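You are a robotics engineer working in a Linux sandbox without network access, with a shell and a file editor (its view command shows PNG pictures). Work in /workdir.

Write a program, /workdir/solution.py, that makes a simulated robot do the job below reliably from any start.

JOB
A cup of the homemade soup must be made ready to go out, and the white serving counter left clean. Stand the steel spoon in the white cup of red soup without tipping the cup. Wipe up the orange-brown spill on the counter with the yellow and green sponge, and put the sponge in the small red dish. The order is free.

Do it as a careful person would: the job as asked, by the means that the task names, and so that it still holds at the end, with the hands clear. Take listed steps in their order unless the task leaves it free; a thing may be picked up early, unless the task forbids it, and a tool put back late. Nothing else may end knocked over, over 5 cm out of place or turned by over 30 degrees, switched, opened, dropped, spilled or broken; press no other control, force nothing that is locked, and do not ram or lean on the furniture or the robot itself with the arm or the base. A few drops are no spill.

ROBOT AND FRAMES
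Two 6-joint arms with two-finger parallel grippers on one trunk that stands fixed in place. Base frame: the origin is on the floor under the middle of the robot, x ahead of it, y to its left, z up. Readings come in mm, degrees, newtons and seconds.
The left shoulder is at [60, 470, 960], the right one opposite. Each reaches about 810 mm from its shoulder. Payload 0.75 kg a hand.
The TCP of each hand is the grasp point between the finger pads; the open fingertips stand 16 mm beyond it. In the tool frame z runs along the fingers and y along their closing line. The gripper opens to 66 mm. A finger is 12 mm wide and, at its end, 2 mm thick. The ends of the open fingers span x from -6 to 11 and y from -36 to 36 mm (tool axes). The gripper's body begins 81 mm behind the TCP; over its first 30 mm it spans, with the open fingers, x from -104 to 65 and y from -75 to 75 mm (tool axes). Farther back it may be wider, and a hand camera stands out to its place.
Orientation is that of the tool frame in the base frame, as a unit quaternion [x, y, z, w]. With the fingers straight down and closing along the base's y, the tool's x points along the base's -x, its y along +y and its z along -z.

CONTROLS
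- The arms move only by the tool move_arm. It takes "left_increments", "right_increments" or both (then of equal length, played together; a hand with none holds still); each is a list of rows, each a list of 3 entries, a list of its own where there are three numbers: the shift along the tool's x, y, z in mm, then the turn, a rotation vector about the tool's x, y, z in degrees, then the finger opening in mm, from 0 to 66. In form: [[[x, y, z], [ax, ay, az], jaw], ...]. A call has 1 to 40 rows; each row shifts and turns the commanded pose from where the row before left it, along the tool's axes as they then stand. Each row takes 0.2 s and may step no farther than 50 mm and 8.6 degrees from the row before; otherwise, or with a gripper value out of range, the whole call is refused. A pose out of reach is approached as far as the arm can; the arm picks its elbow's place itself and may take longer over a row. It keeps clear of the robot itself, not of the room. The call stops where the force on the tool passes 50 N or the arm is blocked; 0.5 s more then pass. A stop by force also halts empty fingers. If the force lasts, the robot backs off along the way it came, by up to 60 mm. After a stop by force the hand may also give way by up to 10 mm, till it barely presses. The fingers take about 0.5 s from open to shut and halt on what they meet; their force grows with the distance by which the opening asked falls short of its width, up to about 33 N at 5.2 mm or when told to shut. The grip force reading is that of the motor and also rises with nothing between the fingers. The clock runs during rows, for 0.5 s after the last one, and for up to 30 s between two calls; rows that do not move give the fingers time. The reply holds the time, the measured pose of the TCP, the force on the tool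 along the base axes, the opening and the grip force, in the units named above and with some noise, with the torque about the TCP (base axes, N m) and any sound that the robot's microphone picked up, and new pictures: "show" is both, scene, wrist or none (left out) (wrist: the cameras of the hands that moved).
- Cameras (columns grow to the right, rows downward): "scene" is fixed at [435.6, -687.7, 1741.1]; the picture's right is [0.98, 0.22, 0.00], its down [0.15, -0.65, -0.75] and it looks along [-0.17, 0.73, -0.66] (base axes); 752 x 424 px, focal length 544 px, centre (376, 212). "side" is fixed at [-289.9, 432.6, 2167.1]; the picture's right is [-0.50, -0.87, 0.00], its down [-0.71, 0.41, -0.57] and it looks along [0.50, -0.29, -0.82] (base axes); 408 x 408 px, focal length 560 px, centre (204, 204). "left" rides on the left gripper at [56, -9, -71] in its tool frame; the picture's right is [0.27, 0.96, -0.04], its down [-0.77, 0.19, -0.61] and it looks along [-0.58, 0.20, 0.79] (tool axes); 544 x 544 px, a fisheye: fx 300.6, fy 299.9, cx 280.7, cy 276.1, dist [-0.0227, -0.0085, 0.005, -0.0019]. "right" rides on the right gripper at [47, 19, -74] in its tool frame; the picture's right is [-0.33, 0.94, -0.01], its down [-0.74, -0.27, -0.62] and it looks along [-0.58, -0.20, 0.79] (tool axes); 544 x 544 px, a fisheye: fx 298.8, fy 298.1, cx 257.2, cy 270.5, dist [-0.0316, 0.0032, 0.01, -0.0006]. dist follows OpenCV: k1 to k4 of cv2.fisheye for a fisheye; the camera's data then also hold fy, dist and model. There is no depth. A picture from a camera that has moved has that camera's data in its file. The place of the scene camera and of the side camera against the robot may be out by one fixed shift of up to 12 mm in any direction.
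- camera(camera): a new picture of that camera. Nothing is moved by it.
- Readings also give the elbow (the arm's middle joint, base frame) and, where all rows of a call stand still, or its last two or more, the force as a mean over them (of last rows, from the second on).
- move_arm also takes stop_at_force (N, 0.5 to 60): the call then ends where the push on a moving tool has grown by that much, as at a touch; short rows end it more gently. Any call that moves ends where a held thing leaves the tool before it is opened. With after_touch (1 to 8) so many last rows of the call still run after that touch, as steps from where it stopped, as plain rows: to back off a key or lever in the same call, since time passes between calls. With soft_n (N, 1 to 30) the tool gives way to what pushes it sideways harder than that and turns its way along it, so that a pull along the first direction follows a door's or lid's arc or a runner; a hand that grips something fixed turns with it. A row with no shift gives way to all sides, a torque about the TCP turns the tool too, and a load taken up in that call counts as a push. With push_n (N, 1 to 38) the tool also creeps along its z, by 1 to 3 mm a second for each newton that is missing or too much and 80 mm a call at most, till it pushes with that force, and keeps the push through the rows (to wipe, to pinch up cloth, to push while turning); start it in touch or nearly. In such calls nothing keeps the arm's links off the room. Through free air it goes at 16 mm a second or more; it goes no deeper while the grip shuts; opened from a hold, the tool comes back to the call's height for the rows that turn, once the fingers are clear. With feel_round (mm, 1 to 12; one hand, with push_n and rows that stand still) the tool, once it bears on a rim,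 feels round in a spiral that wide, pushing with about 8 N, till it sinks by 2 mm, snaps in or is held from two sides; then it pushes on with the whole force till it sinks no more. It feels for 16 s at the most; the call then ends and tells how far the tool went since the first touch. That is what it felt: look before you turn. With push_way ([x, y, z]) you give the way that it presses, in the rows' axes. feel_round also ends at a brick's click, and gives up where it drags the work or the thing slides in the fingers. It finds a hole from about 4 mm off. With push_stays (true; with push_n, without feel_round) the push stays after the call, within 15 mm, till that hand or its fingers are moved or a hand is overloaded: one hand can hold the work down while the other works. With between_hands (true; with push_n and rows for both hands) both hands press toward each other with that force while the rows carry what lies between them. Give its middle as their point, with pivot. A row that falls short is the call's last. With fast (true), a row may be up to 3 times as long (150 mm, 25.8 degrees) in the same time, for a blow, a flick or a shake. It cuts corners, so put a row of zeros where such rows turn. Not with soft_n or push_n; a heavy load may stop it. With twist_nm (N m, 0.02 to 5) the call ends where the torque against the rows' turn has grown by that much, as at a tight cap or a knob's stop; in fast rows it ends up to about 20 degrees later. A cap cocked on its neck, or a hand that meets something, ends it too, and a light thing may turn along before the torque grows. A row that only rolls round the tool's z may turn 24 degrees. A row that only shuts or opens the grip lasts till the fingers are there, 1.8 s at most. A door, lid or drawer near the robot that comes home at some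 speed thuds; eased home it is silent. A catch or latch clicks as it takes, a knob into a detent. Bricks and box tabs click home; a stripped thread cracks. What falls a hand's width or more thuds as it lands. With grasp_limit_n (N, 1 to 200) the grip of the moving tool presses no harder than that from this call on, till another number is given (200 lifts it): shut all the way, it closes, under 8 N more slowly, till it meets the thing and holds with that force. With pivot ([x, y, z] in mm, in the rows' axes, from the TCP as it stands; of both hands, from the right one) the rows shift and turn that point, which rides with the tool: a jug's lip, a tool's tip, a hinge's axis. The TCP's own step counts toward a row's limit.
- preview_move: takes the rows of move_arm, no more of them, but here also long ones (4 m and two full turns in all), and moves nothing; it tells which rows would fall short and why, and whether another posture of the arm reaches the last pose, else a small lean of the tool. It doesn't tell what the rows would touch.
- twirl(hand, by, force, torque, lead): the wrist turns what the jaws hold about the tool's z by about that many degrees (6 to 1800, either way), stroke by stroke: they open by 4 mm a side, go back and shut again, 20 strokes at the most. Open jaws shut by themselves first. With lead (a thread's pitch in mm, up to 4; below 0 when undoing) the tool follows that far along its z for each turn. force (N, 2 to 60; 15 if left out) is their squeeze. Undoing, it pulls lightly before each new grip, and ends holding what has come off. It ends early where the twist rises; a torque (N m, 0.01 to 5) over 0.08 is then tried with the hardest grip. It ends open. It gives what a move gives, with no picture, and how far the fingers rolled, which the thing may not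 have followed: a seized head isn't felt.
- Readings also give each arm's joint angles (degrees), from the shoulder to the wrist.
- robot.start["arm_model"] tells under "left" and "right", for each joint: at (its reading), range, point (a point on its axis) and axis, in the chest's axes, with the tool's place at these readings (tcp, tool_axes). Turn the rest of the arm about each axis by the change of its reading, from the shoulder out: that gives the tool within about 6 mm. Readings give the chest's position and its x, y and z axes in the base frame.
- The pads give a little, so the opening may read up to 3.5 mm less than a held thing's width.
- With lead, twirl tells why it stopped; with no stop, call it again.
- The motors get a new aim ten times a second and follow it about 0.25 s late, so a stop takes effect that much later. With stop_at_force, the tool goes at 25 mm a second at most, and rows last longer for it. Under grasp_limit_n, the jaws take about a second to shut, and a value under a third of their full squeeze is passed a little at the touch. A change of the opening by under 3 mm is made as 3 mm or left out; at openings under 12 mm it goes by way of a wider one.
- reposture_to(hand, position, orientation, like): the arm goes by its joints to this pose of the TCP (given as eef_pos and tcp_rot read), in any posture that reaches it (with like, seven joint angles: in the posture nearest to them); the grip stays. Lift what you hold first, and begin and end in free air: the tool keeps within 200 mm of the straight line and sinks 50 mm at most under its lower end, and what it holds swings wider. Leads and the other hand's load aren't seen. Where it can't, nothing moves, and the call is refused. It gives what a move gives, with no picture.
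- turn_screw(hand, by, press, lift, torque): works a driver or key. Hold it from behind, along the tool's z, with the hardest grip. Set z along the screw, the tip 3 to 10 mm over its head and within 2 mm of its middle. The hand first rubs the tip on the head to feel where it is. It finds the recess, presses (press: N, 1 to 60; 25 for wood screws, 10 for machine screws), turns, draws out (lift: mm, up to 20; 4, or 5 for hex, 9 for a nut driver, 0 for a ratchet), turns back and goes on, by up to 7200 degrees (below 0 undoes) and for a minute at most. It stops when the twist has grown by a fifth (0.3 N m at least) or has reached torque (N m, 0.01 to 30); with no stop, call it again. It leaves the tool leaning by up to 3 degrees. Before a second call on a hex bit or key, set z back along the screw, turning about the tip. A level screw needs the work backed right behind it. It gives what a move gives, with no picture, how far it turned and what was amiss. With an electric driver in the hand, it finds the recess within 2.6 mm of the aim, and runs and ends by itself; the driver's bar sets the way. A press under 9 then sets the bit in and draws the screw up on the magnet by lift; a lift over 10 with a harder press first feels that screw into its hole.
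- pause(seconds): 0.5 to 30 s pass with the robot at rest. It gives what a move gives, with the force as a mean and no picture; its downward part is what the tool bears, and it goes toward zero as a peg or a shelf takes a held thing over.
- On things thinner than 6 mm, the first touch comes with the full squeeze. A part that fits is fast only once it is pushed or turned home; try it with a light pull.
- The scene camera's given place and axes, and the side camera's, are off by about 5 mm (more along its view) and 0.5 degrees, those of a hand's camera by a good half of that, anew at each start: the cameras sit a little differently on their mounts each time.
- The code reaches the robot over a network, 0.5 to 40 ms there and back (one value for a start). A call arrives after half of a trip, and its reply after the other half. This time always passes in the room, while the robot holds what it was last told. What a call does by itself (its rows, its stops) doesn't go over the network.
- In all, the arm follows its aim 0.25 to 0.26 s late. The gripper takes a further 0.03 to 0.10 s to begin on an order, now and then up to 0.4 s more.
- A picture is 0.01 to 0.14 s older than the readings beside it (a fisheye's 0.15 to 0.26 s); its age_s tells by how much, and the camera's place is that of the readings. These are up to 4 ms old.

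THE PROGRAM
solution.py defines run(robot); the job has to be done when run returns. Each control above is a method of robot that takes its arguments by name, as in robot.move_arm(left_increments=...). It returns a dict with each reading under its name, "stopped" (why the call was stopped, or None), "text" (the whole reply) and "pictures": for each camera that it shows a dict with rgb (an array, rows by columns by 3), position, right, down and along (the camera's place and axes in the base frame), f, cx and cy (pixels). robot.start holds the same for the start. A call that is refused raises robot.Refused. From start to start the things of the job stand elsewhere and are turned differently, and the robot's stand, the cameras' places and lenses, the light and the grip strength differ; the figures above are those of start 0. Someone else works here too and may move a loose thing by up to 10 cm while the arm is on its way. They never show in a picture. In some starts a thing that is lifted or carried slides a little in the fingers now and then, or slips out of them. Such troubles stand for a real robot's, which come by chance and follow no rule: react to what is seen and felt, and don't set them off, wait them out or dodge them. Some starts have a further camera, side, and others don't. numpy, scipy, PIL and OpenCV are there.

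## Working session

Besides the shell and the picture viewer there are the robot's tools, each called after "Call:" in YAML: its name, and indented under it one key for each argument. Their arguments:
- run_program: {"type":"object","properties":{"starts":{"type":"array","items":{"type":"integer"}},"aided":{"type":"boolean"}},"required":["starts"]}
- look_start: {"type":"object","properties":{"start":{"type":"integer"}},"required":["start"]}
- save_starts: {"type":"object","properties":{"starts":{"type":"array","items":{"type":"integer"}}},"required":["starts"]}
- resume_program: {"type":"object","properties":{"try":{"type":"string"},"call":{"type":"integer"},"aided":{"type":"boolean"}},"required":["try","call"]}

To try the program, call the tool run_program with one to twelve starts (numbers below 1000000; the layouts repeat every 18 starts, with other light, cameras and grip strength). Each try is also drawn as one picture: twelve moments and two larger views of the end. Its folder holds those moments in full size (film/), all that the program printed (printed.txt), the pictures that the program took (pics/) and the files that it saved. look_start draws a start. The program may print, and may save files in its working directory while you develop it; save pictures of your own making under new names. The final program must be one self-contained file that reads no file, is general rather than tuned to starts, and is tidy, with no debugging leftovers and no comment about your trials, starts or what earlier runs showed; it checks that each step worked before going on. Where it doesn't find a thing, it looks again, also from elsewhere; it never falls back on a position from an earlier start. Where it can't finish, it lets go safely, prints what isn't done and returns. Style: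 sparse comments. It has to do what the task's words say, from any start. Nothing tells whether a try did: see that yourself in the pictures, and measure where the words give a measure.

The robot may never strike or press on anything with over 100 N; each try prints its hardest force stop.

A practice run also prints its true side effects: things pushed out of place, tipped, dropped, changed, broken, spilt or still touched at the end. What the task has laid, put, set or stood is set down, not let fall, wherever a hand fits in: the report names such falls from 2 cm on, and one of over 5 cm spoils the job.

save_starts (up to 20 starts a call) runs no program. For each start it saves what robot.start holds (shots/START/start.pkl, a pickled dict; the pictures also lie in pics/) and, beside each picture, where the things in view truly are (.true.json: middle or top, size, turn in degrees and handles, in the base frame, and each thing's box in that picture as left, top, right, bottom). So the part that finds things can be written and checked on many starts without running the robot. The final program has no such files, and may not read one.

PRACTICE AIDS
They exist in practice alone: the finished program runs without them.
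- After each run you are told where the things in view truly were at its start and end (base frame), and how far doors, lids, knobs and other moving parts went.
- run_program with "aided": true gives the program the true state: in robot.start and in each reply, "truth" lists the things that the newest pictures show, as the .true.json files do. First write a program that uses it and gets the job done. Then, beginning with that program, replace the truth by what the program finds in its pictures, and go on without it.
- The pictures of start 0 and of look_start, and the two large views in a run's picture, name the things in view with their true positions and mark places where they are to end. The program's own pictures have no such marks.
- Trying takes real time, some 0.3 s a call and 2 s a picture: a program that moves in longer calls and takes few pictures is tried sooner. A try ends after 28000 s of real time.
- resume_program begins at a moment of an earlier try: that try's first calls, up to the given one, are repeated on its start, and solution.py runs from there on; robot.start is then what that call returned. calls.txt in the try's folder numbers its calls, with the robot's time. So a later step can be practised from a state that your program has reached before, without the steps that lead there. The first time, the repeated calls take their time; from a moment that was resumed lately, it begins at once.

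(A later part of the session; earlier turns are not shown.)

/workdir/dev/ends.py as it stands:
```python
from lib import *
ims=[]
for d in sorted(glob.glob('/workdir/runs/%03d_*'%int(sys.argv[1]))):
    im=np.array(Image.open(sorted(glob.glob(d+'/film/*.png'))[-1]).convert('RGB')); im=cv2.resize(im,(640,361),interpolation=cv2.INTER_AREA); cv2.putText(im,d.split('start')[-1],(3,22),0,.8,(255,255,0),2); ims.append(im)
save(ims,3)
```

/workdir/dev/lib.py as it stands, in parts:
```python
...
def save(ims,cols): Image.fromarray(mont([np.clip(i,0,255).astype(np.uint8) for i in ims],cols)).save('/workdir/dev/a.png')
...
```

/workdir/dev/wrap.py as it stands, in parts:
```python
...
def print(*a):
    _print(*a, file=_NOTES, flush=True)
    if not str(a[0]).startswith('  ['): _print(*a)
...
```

View /workdir/dev/a.png

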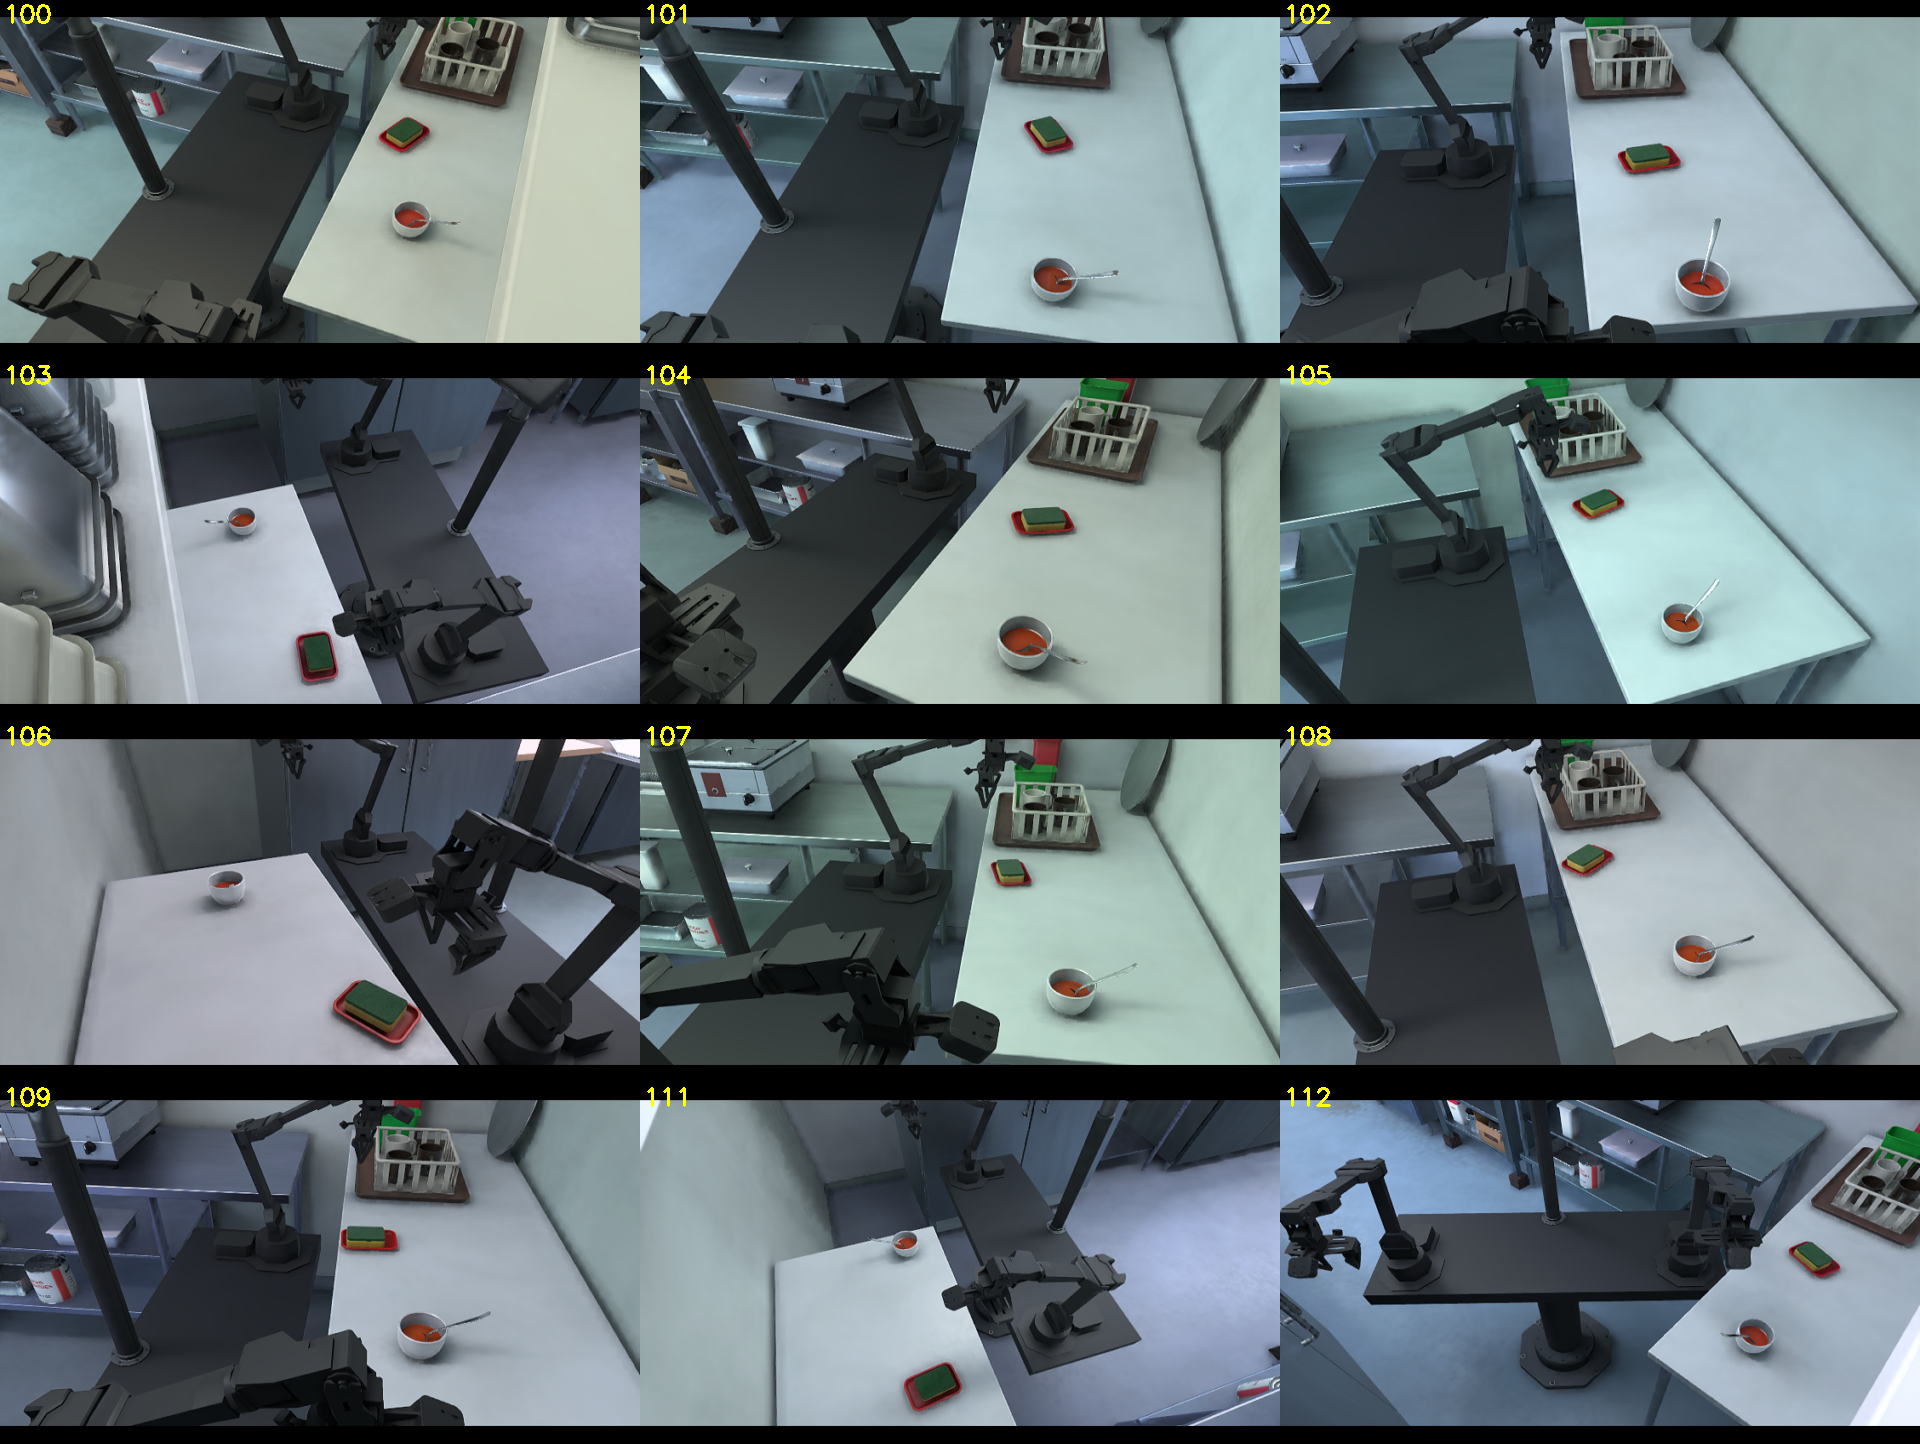

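Call:
run_program:
  starts: [110,113,114,115,116,117,5003,31415,40017,123456,777770,900001]

```text
start 110: the program ran to its end; ended at 236 s after 173 calls; force stops 0; side effects: none; picture: runs/045_start110/film.png
truly, at the start (base frame, mm): soup spoon middle [372.0, -99.0, 944.0], turned -84.0 degrees; soup cup top [500.0, -113.0, 941.0], turned -84.0 degrees; sponge middle [386.0, 228.0, 951.0]; sponge dish top [504.0, 324.0, 939.0], turned -27.0 degrees; soup cup middle [500.0, -113.0, 968.0], turned -84.0 degrees; red sponge dish middle [504.0, 324.0, 942.0], turned -27.0 degrees
truly, at the end (base frame, mm): soup spoon middle [541.0, -115.0, 998.0], turned 180.0 degrees; soup cup top [500.0, -113.0, 941.0], turned -84.0 degrees; sponge middle [504.0, 324.0, 955.0]; sponge dish top [503.0, 324.0, 939.0], turned -27.0 degrees; red sponge dish middle [503.0, 324.0, 942.0], turned -27.0 degrees; mug middle [483.0, 721.0, 991.0], turned -29.0 degrees; cup rack middle [514.0, 799.0, 996.0], turned -89.0 degrees; mug middle [563.0, 782.0, 991.0], turned -89.0 degrees
The job is done.

start 113: the program ran to its end; ended at 420 s after 321 calls; force stops 0; side effects: none; picture: runs/045_start113/film.png
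truly, at the start (base frame, mm): soup spoon middle [357.0, 7.0, 936.0], turned -80.0 degrees; soup cup top [450.0, -120.0, 933.0], turned -102.0 degrees; sponge middle [360.0, 316.0, 943.0]; sponge dish top [375.0, 478.0, 931.0], turned 101.0 degrees; red sponge dish middle [375.0, 478.0, 934.0], turned 101.0 degrees; soup cup middle [450.0, -120.0, 961.0], turned -102.0 degrees
truly, at the end (base frame, mm): soup spoon middle [419.0, -147.0, 991.0], turned 39.0 degrees; soup cup top [450.0, -120.0, 933.0], turned -102.0 degrees; sponge middle [372.0, 474.0, 947.0]; sponge dish top [375.0, 478.0, 931.0], turned 101.0 degrees; red sponge dish middle [375.0, 478.0, 934.0], turned 101.0 degrees; mug middle [447.0, 806.0, 983.0], turned -27.0 degrees; soup cup middle [450.0, -120.0, 961.0], turned -102.0 degrees
Trouble: the cup is out of reach
Trouble: the spoon has slipped out
Trouble: the spoon is not where it was seen
The job is done.

start 114: the program ran to its end; ended at 229 s after 169 calls; force stops 0; side effects: none; picture: runs/045_start114/film.png
truly, at the start (base frame, mm): soup spoon middle [407.0, -62.0, 939.0], turned 86.0 degrees; soup cup top [563.0, -89.0, 936.0], turned -131.0 degrees; sponge middle [437.0, 232.0, 946.0]; sponge dish top [421.0, 379.0, 934.0], turned 173.0 degrees; red sponge dish middle [421.0, 379.0, 937.0], turned 173.0 degrees; soup cup middle [563.0, -89.0, 963.0], turned -131.0 degrees
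truly, at the end (base frame, mm): soup spoon middle [566.0, -48.0, 994.0], turned -93.0 degrees; soup cup top [563.0, -89.0, 936.0], turned -131.0 degrees; sponge middle [427.0, 380.0, 950.0]; sponge dish top [423.0, 376.0, 934.0], turned 173.0 degrees; red sponge dish middle [423.0, 376.0, 937.0], turned 173.0 degrees; mug middle [495.0, 693.0, 986.0], turned -33.0 degrees; cup rack middle [531.0, 768.0, 992.0], turned -93.0 degrees; mug middle [579.0, 748.0, 986.0], turned -93.0 degrees
The job is done.

start 115: the program ran to its end; ended at 238 s after 181 calls; force stops 0; side effects: none; picture: runs/045_start115/film.png
truly, at the start (base frame, mm): soup spoon middle [392.0, -134.0, 928.0], turned -74.0 degrees; sponge middle [357.0, 208.0, 935.0]; sponge dish top [345.0, 329.0, 923.0], turned -92.0 degrees; red sponge dish middle [345.0, 329.0, 926.0], turned -92.0 degrees; soup cup middle [495.0, -12.0, 952.0], turned -89.0 degrees
truly, at the end (base frame, mm): soup spoon middle [508.0, 28.0, 983.0], turned -106.0 degrees; soup cup top [495.0, -10.0, 925.0], turned -89.0 degrees; sponge middle [344.0, 330.0, 939.0]; sponge dish top [344.0, 330.0, 923.0], turned -92.0 degrees; red sponge dish middle [344.0, 330.0, 926.0], turned -92.0 degrees; mug middle [413.0, 717.0, 975.0], turned -28.0 degrees; cup rack middle [443.0, 796.0, 981.0], turned -88.0 degrees; mug middle [407.0, 872.0, 975.0], turned 32.0 degrees; brown serving tray middle [432.0, 835.0, 930.0], turned -88.0 degrees
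The job is done.

start 116: the program ran to its end; ended at 291 s after 205 calls; force stops 0; side effects: none; picture: runs/045_start116/film.png
truly, at the start (base frame, mm): soup spoon middle [255.0, -198.0, 975.0], turned -91.0 degrees; soup cup top [460.0, -6.0, 972.0], turned -99.0 degrees; sponge middle [297.0, 200.0, 982.0]; sponge dish top [330.0, 446.0, 970.0], turned -80.0 degrees; soup cup middle [460.0, -6.0, 1000.0], turned -99.0 degrees; red sponge dish middle [330.0, 446.0, 973.0], turned -80.0 degrees
truly, at the end (base frame, mm): soup spoon middle [502.0, 6.0, 1032.0], turned -162.0 degrees; soup cup top [461.0, -6.0, 972.0], turned -99.0 degrees; sponge middle [326.0, 441.0, 986.0]; sponge dish top [332.0, 446.0, 970.0], turned -80.0 degrees; red sponge dish middle [332.0, 446.0, 973.0], turned -80.0 degrees; mug middle [447.0, 709.0, 1024.0], turned -33.0 degrees; cup rack middle [486.0, 788.0, 1030.0], turned -93.0 degrees; mug middle [536.0, 766.0, 1024.0], turned -93.0 degrees
Trouble: the spoon is not under the hand
The job is done.

start 117: the program ran to its end; ended at 242 s after 179 calls; force stops 0; side effects: none; picture: runs/045_start117/film.png
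truly, at the start (base frame, mm): soup spoon middle [374.0, -103.0, 978.0], turned -80.0 degrees; sponge middle [367.0, 204.0, 985.0]; sponge dish top [443.0, 344.0, 973.0], turned 171.0 degrees; red sponge dish middle [443.0, 344.0, 976.0], turned 171.0 degrees
truly, at the end (base frame, mm): soup spoon middle [623.0, -79.0, 1036.0], turned 101.0 degrees; soup cup top [612.0, -38.0, 975.0], turned -176.0 degrees; sponge middle [442.0, 342.0, 990.0]; sponge dish top [443.0, 344.0, 973.0], turned 171.0 degrees; red sponge dish middle [443.0, 344.0, 976.0], turned 171.0 degrees; mug middle [431.0, 733.0, 1028.0], turned -24.0 degrees; cup rack middle [458.0, 817.0, 1034.0], turned -84.0 degrees; mug middle [511.0, 804.0, 1028.0], turned -84.0 degrees
The job is done.

start 5003: the program ran to its end; ended at 245 s after 178 calls; force stops 0; side effects: none; picture: runs/045_start5003/film.png
truly, at the start (base frame, mm): soup spoon middle [357.0, -101.0, 943.0], turned 105.0 degrees; soup cup top [529.0, -84.0, 940.0], turned 58.0 degrees; sponge middle [352.0, 250.0, 950.0]; sponge dish top [373.0, 430.0, 938.0], turned 16.0 degrees; red sponge dish middle [373.0, 430.0, 941.0], turned 16.0 degrees; soup cup middle [529.0, -84.0, 967.0], turned 58.0 degrees; mug middle [434.0, 742.0, 990.0], turned -27.0 degrees
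truly, at the end (base frame, mm): soup spoon middle [550.0, -49.0, 997.0], turned -122.0 degrees; soup cup top [529.0, -84.0, 940.0], turned 58.0 degrees; sponge middle [375.0, 435.0, 954.0]; sponge dish top [373.0, 430.0, 938.0], turned 16.0 degrees; red sponge dish middle [373.0, 430.0, 941.0], turned 16.0 degrees; mug middle [434.0, 742.0, 990.0], turned -27.0 degrees; cup rack middle [463.0, 820.0, 996.0], turned -87.0 degrees; mug middle [512.0, 806.0, 990.0], turned -87.0 degrees
The job is done.

start 31415: the program ran to its end; ended at 276 s after 195 calls; force stops 0; side effects: none; picture: runs/045_start31415/film.png
truly, at the start (base frame, mm): soup spoon middle [357.0, 7.0, 936.0], turned -80.0 degrees; soup cup top [450.0, -120.0, 933.0], turned -102.0 degrees; sponge middle [360.0, 316.0, 943.0]; sponge dish top [375.0, 478.0, 931.0], turned 101.0 degrees; red sponge dish middle [375.0, 478.0, 934.0], turned 101.0 degrees; mug middle [447.0, 806.0, 983.0], turned -27.0 degrees; soup cup middle [450.0, -120.0, 961.0], turned -102.0 degrees
truly, at the end (base frame, mm): soup spoon middle [492.0, -122.0, 991.0], turned 179.0 degrees; soup cup top [450.0, -120.0, 933.0], turned -102.0 degrees; sponge middle [371.0, 476.0, 947.0]; sponge dish top [375.0, 478.0, 931.0], turned 101.0 degrees; red sponge dish middle [375.0, 478.0, 934.0], turned 101.0 degrees; mug middle [447.0, 806.0, 983.0], turned -27.0 degrees; soup cup middle [450.0, -120.0, 961.0], turned -102.0 degrees
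Trouble: the spoon is not under the hand
The job is done.

start 40017: the program ran to its end; ended at 363 s after 279 calls; force stops 0; side effects: none; picture: runs/045_start40017/film.png
truly, at the start (base frame, mm): soup spoon middle [374.0, 129.0, 991.0], turned -90.0 degrees; sponge middle [358.0, 482.0, 998.0]; sponge dish top [501.0, 578.0, 985.0], turned -81.0 degrees; soup cup middle [464.0, 52.0, 1016.0], turned -90.0 degrees; red sponge dish middle [501.0, 578.0, 988.0], turned -81.0 degrees; far fridge door middle [-51.0, -704.0, 1153.0], turned to 0.0 degrees (shut 0.0, open 110.0)
truly, at the end (base frame, mm): soup spoon middle [422.0, 40.0, 1048.0], turned 11.0 degrees; soup cup top [464.0, 52.0, 987.0], turned -90.0 degrees; sponge middle [491.0, 573.0, 1002.0]; sponge dish top [501.0, 579.0, 985.0], turned -82.0 degrees; red sponge dish middle [501.0, 579.0, 988.0], turned -82.0 degrees; far fridge door middle [-51.0, -704.0, 1153.0], turned to 0.0 degrees (shut 0.0, open 110.0)
truly, parts that move: far fridge door turns from 0 (shut) to 110 (open) degrees: 0 at the start, 0 to 0 on the way, 0 at the end
Trouble: the spoon has slipped out
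Trouble: the spoon is not where it was seen
Trouble: the spoon is not seen in the cup
Trouble: the spoon is not where it was seen
The job is done.

start 123456: the program ran to its end; ended at 212 s after 168 calls; force stops 0; side effects: none; picture: runs/045_start123456/film.png
truly, at the start (base frame, mm): soup spoon middle [455.0, -117.0, 984.0], turned -77.0 degrees; sponge middle [425.0, 260.0, 991.0]; sponge dish top [551.0, 281.0, 978.0], turned 101.0 degrees; red sponge dish middle [551.0, 281.0, 981.0], turned 101.0 degrees; soup cup middle [569.0, -188.0, 1009.0], turned -128.0 degrees
truly, at the end (base frame, mm): soup spoon middle [600.0, -159.0, 1041.0], turned -138.0 degrees; sponge middle [539.0, 275.0, 995.0]; sponge dish top [550.0, 281.0, 978.0], turned 101.0 degrees; red sponge dish middle [550.0, 281.0, 981.0], turned 101.0 degrees; mug middle [561.0, 757.0, 1033.0], turned 14.0 degrees; soup cup middle [569.0, -188.0, 1009.0], turned -128.0 degrees
The job is done.

start 777770: the program ran to its end; ended at 250 s after 172 calls; force stops 0; side effects: none; picture: runs/045_start777770/film.png
truly, at the start (base frame, mm): soup spoon middle [255.0, -198.0, 975.0], turned -91.0 degrees; soup cup top [460.0, -6.0, 972.0], turned -99.0 degrees; sponge middle [297.0, 200.0, 982.0]; sponge dish top [330.0, 446.0, 970.0], turned -80.0 degrees; red sponge dish middle [330.0, 446.0, 973.0], turned -80.0 degrees; soup cup middle [460.0, -6.0, 1000.0], turned -99.0 degrees
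truly, at the end (base frame, mm): soup spoon middle [503.0, -7.0, 1032.0], turned -177.0 degrees; soup cup top [460.0, -6.0, 972.0], turned -99.0 degrees; sponge middle [325.0, 442.0, 986.0]; sponge dish top [330.0, 446.0, 970.0], turned -80.0 degrees; red sponge dish middle [330.0, 446.0, 973.0], turned -80.0 degrees; mug middle [447.0, 709.0, 1024.0], turned -33.0 degrees; cup rack middle [486.0, 788.0, 1030.0], turned -93.0 degrees; mug middle [536.0, 766.0, 1024.0], turned -93.0 degrees
The job is done.

start 900001: the program ran to its end; ended at 243 s after 176 calls; force stops 0; side effects: none; picture: runs/045_start900001/film.png
truly, at the start (base frame, mm): soup spoon middle [305.0, -89.0, 988.0], turned -89.0 degrees; soup cup top [438.0, -44.0, 985.0], turned -125.0 degrees; sponge middle [320.0, 225.0, 996.0]; sponge dish top [328.0, 361.0, 983.0], turned 94.0 degrees; red sponge dish middle [328.0, 361.0, 986.0], turned 94.0 degrees; soup cup middle [438.0, -44.0, 1014.0], turned -125.0 degrees
truly, at the end (base frame, mm): soup spoon middle [480.0, -51.0, 1046.0], turned 172.0 degrees; soup cup top [438.0, -44.0, 985.0], turned -125.0 degrees; sponge middle [324.0, 355.0, 1000.0]; sponge dish top [328.0, 361.0, 983.0], turned 94.0 degrees; red sponge dish middle [328.0, 361.0, 986.0], turned 94.0 degrees; cup rack middle [456.0, 826.0, 1044.0], turned -89.0 degrees
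The job is done.
```

```bash
cd /workdir/dev && python3 ends.py 45 && cp a.png b.png && python3 - <<'E'
from lib import *
fs=[f for f in sorted(glob.glob('/workdir/runs/045_start40017/pics/*.png')) if int(os.path.basename(f)[:3])>135]
print([os.path.basename(f)[:-4] for f in fs])
ims=[]
for f in fs:
    im=np.array(Image.open(f).convert('RGB')); k=270/max(im.shape[:2]); im=cv2.resize(im,None,fx=k,fy=k,interpolation=cv2.INTER_AREA); cv2.putText(im,os.path.basename(f)[:3],(3,18),0,.6,(255,255,0),2); ims.append(im)
save(ims,7)
E
cmp ../solution.py ../runs/045_start40017/solution.py && echo same
```

```text
['138_left', '142_left', '146_left', '165_left', '173_left', '179_left', '182_left', '185_left', '189_left', '192_left', '195_left', '199_left', '204_left', '207_left', '211_left', '212_scene', '213_side', '217_left', '220_left', '223_left', '226_left', '230_left', '234_left', '254_left', '261_left', '265_left', '279_left', '282_left', '286_left', '291_left', '294_left', '297_left', '301_left', '305_left', '308_left', '311_left', '316_left']
same
```

View /workdir/dev/b.png

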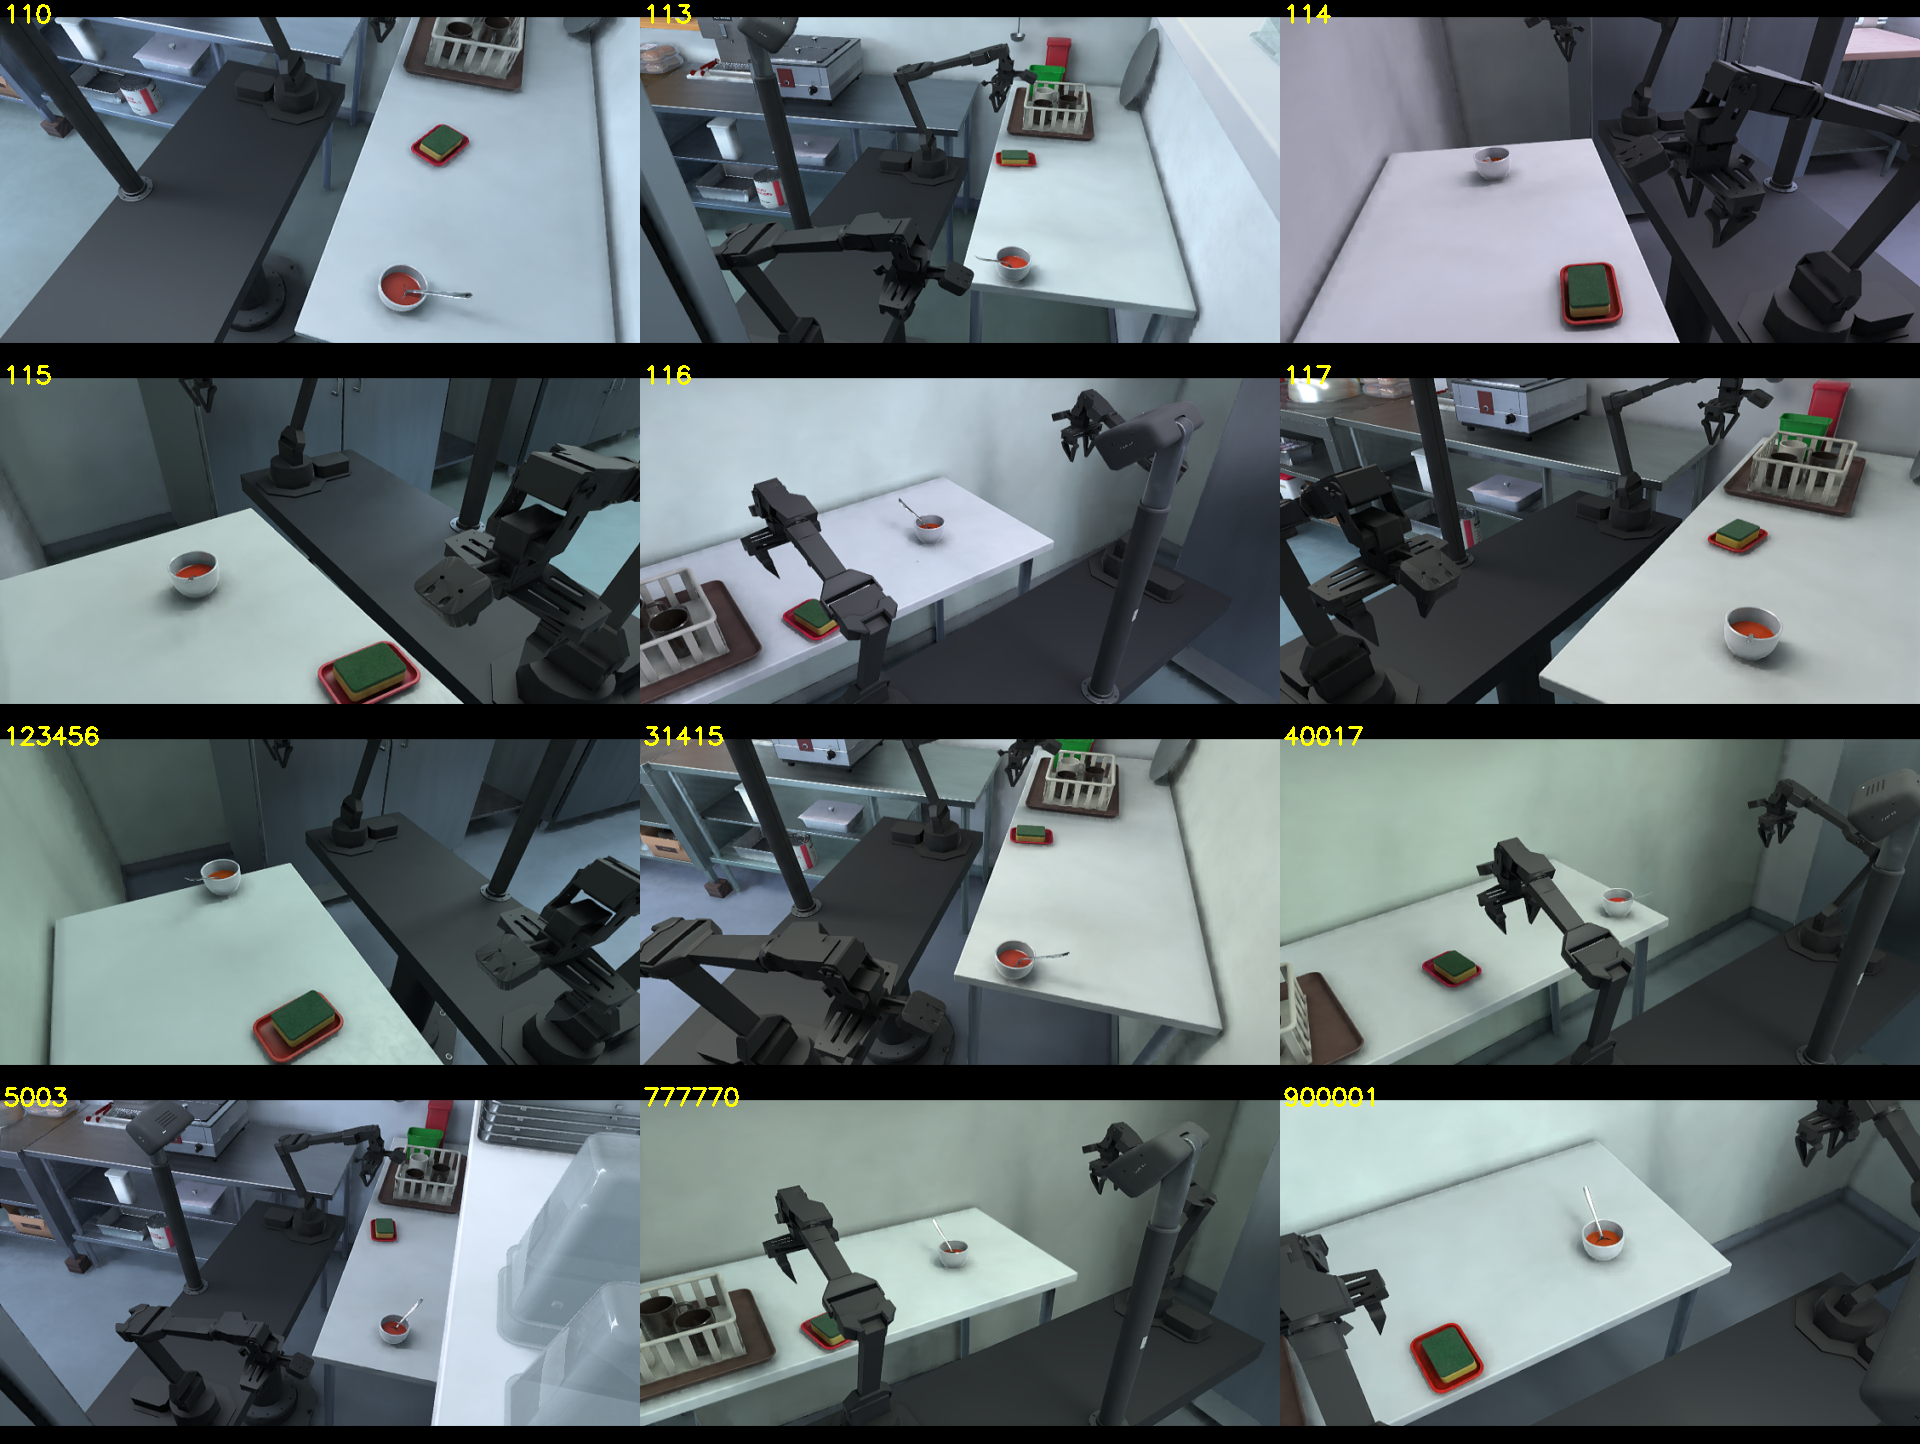

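View /workdir/dev/a.png

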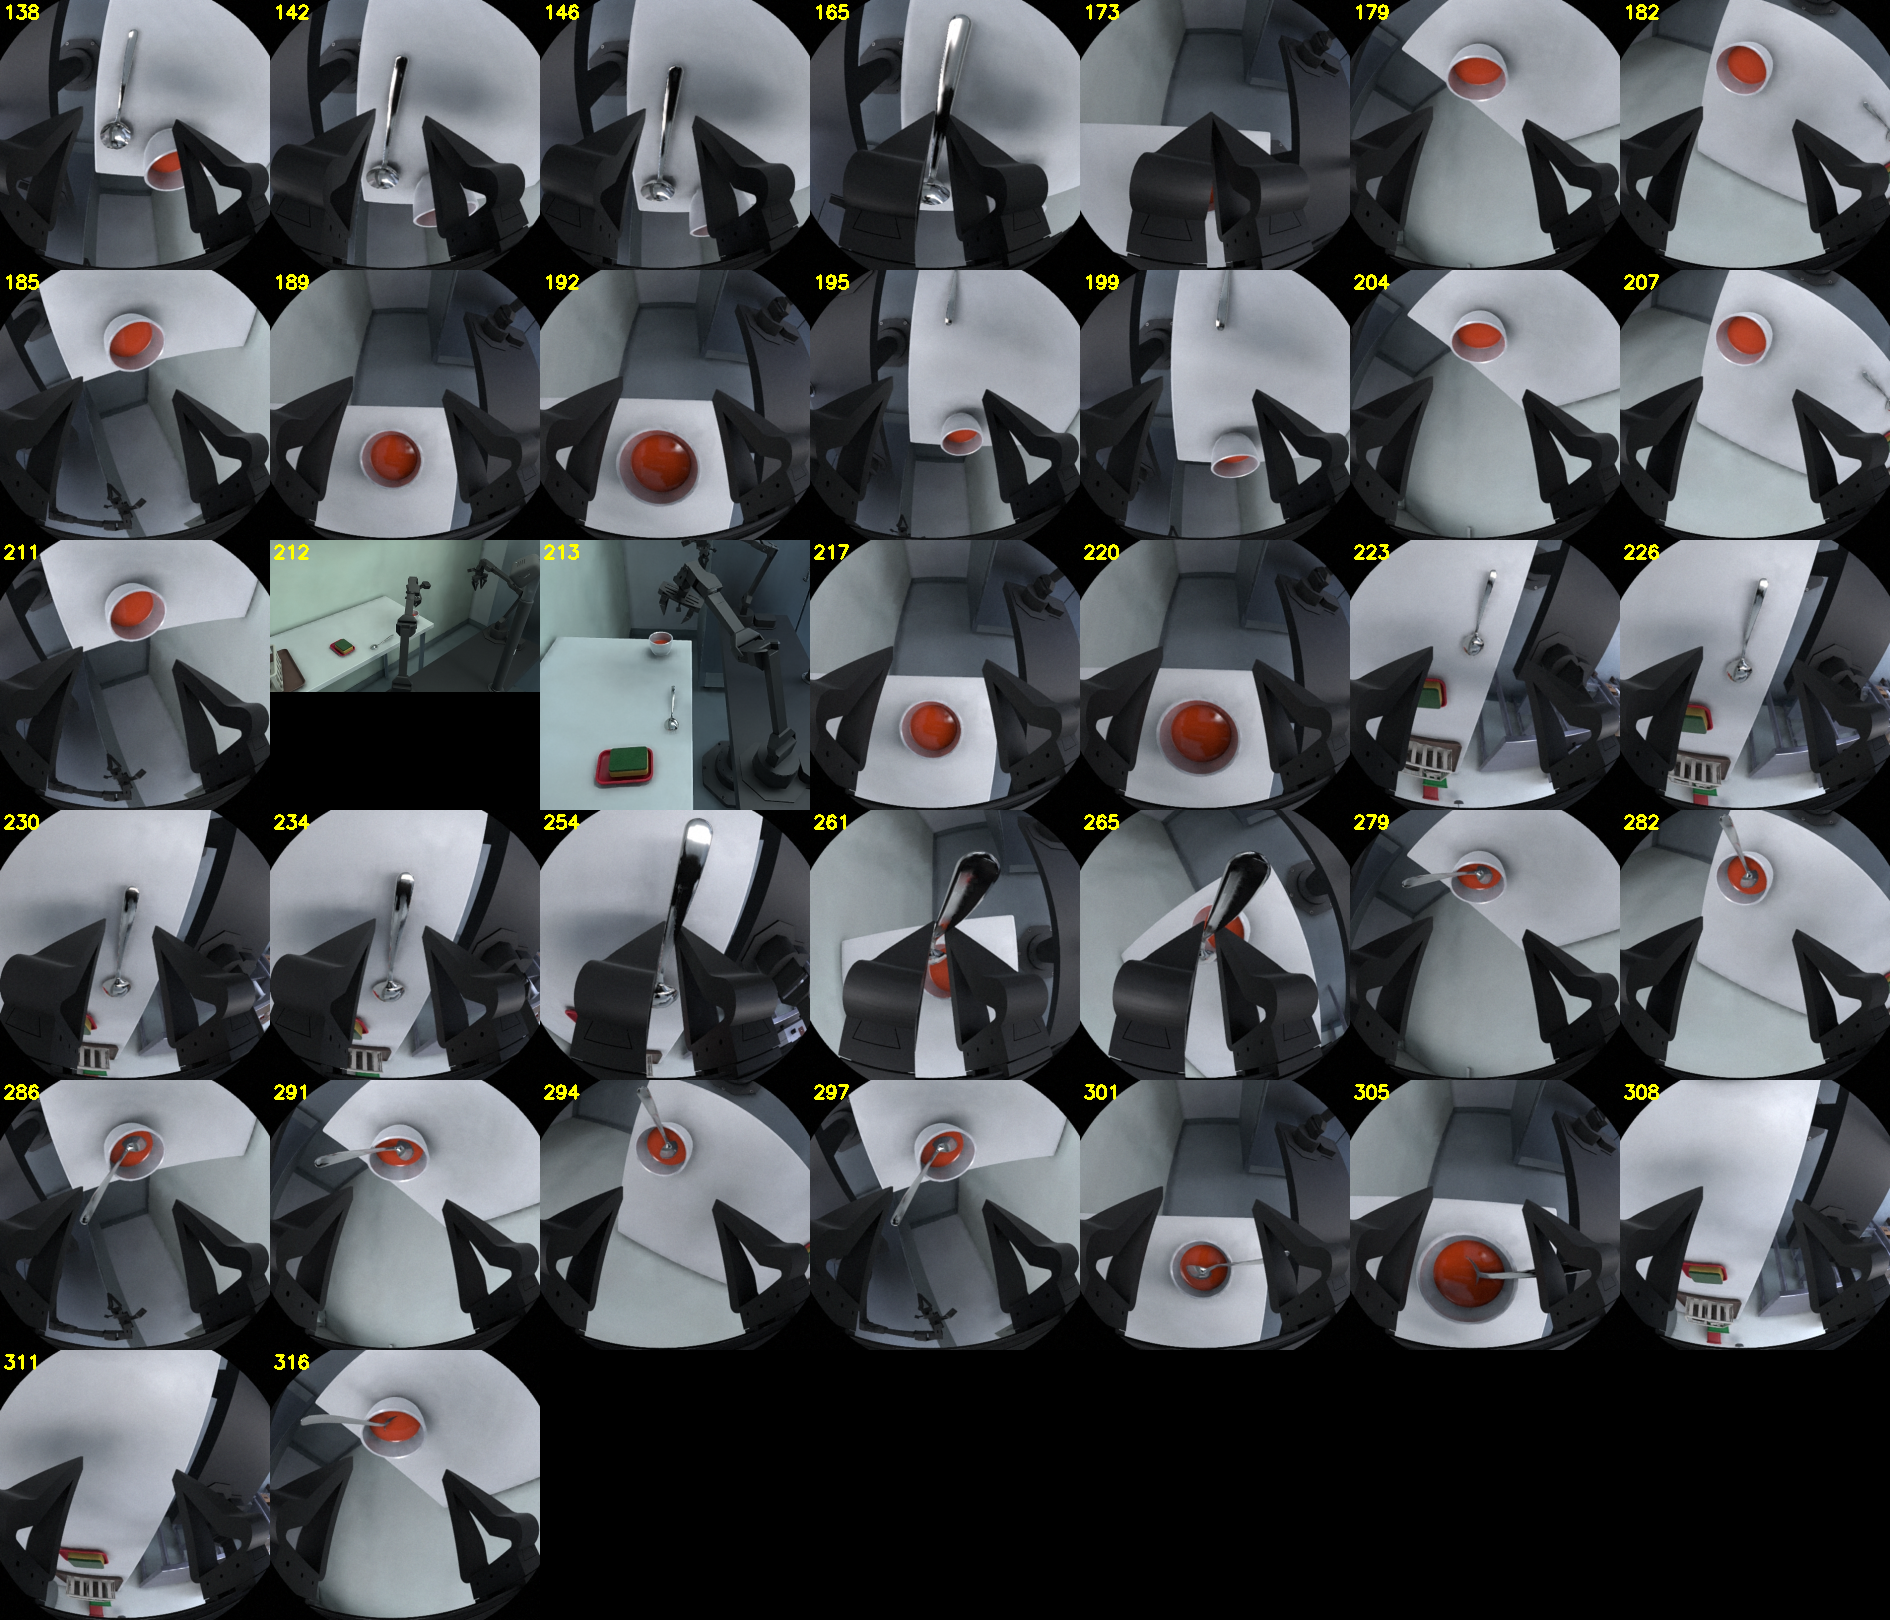

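```bash
cd /workdir/dev && python3 - <<'E'
from lib import *
d='/workdir/runs/045_start116'
fs=[f for f in sorted(glob.glob(d+'/pics/*left.png'))]
print([os.path.basename(f)[:-4] for f in fs])
im=np.array(Image.open(sorted(glob.glob(d+'/film/*.png'))[-1]).convert('RGB')); print(im.shape)
k=im.shape[1]/640; c=np.array([277*k,201*k]).astype(int)
i0=np.array(Image.open(sorted(glob.glob(d+'/film/*.png'))[0]).convert('RGB'))
ims=[cv2.resize(i[c[1]-68:c[1]+68,c[0]-68:c[0]+68],None,fx=4,fy=4,interpolation=cv2.INTER_CUBIC) for i in (i0,im)]
rs=sorted(glob.glob(d+'/pics/*right.png'))
ims+=[np.array(Image.open(f).convert('RGB')) for f in (rs[-1],fs[4],fs[-1],rs[1])]
save(ims,3)
E
cat ../runs/045_start40017/pics/279_left.json
```

```text
['000_left', '004_left', '007_left', '011_left', '014_left', '018_left', '021_left', '026_left', '029_left', '048_left', '081_left', '084_left', '109_left', '114_left', '118_left']
(400, 640, 3)
{"position": [343.0, 154.1, 1240.5], "right": [0.5623, 0.8261, -0.0374], "down": [0.3765, -0.2154, 0.901], "along": [0.7363, -0.5207, -0.4321], "f": 298.9, "cx": 274.1, "cy": 272.5, "fy": 298.3, "dist": [-0.0764, 0.0079, 0.0104, -0.0014], "model": "fisheye", "age_s": 0.224}
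```

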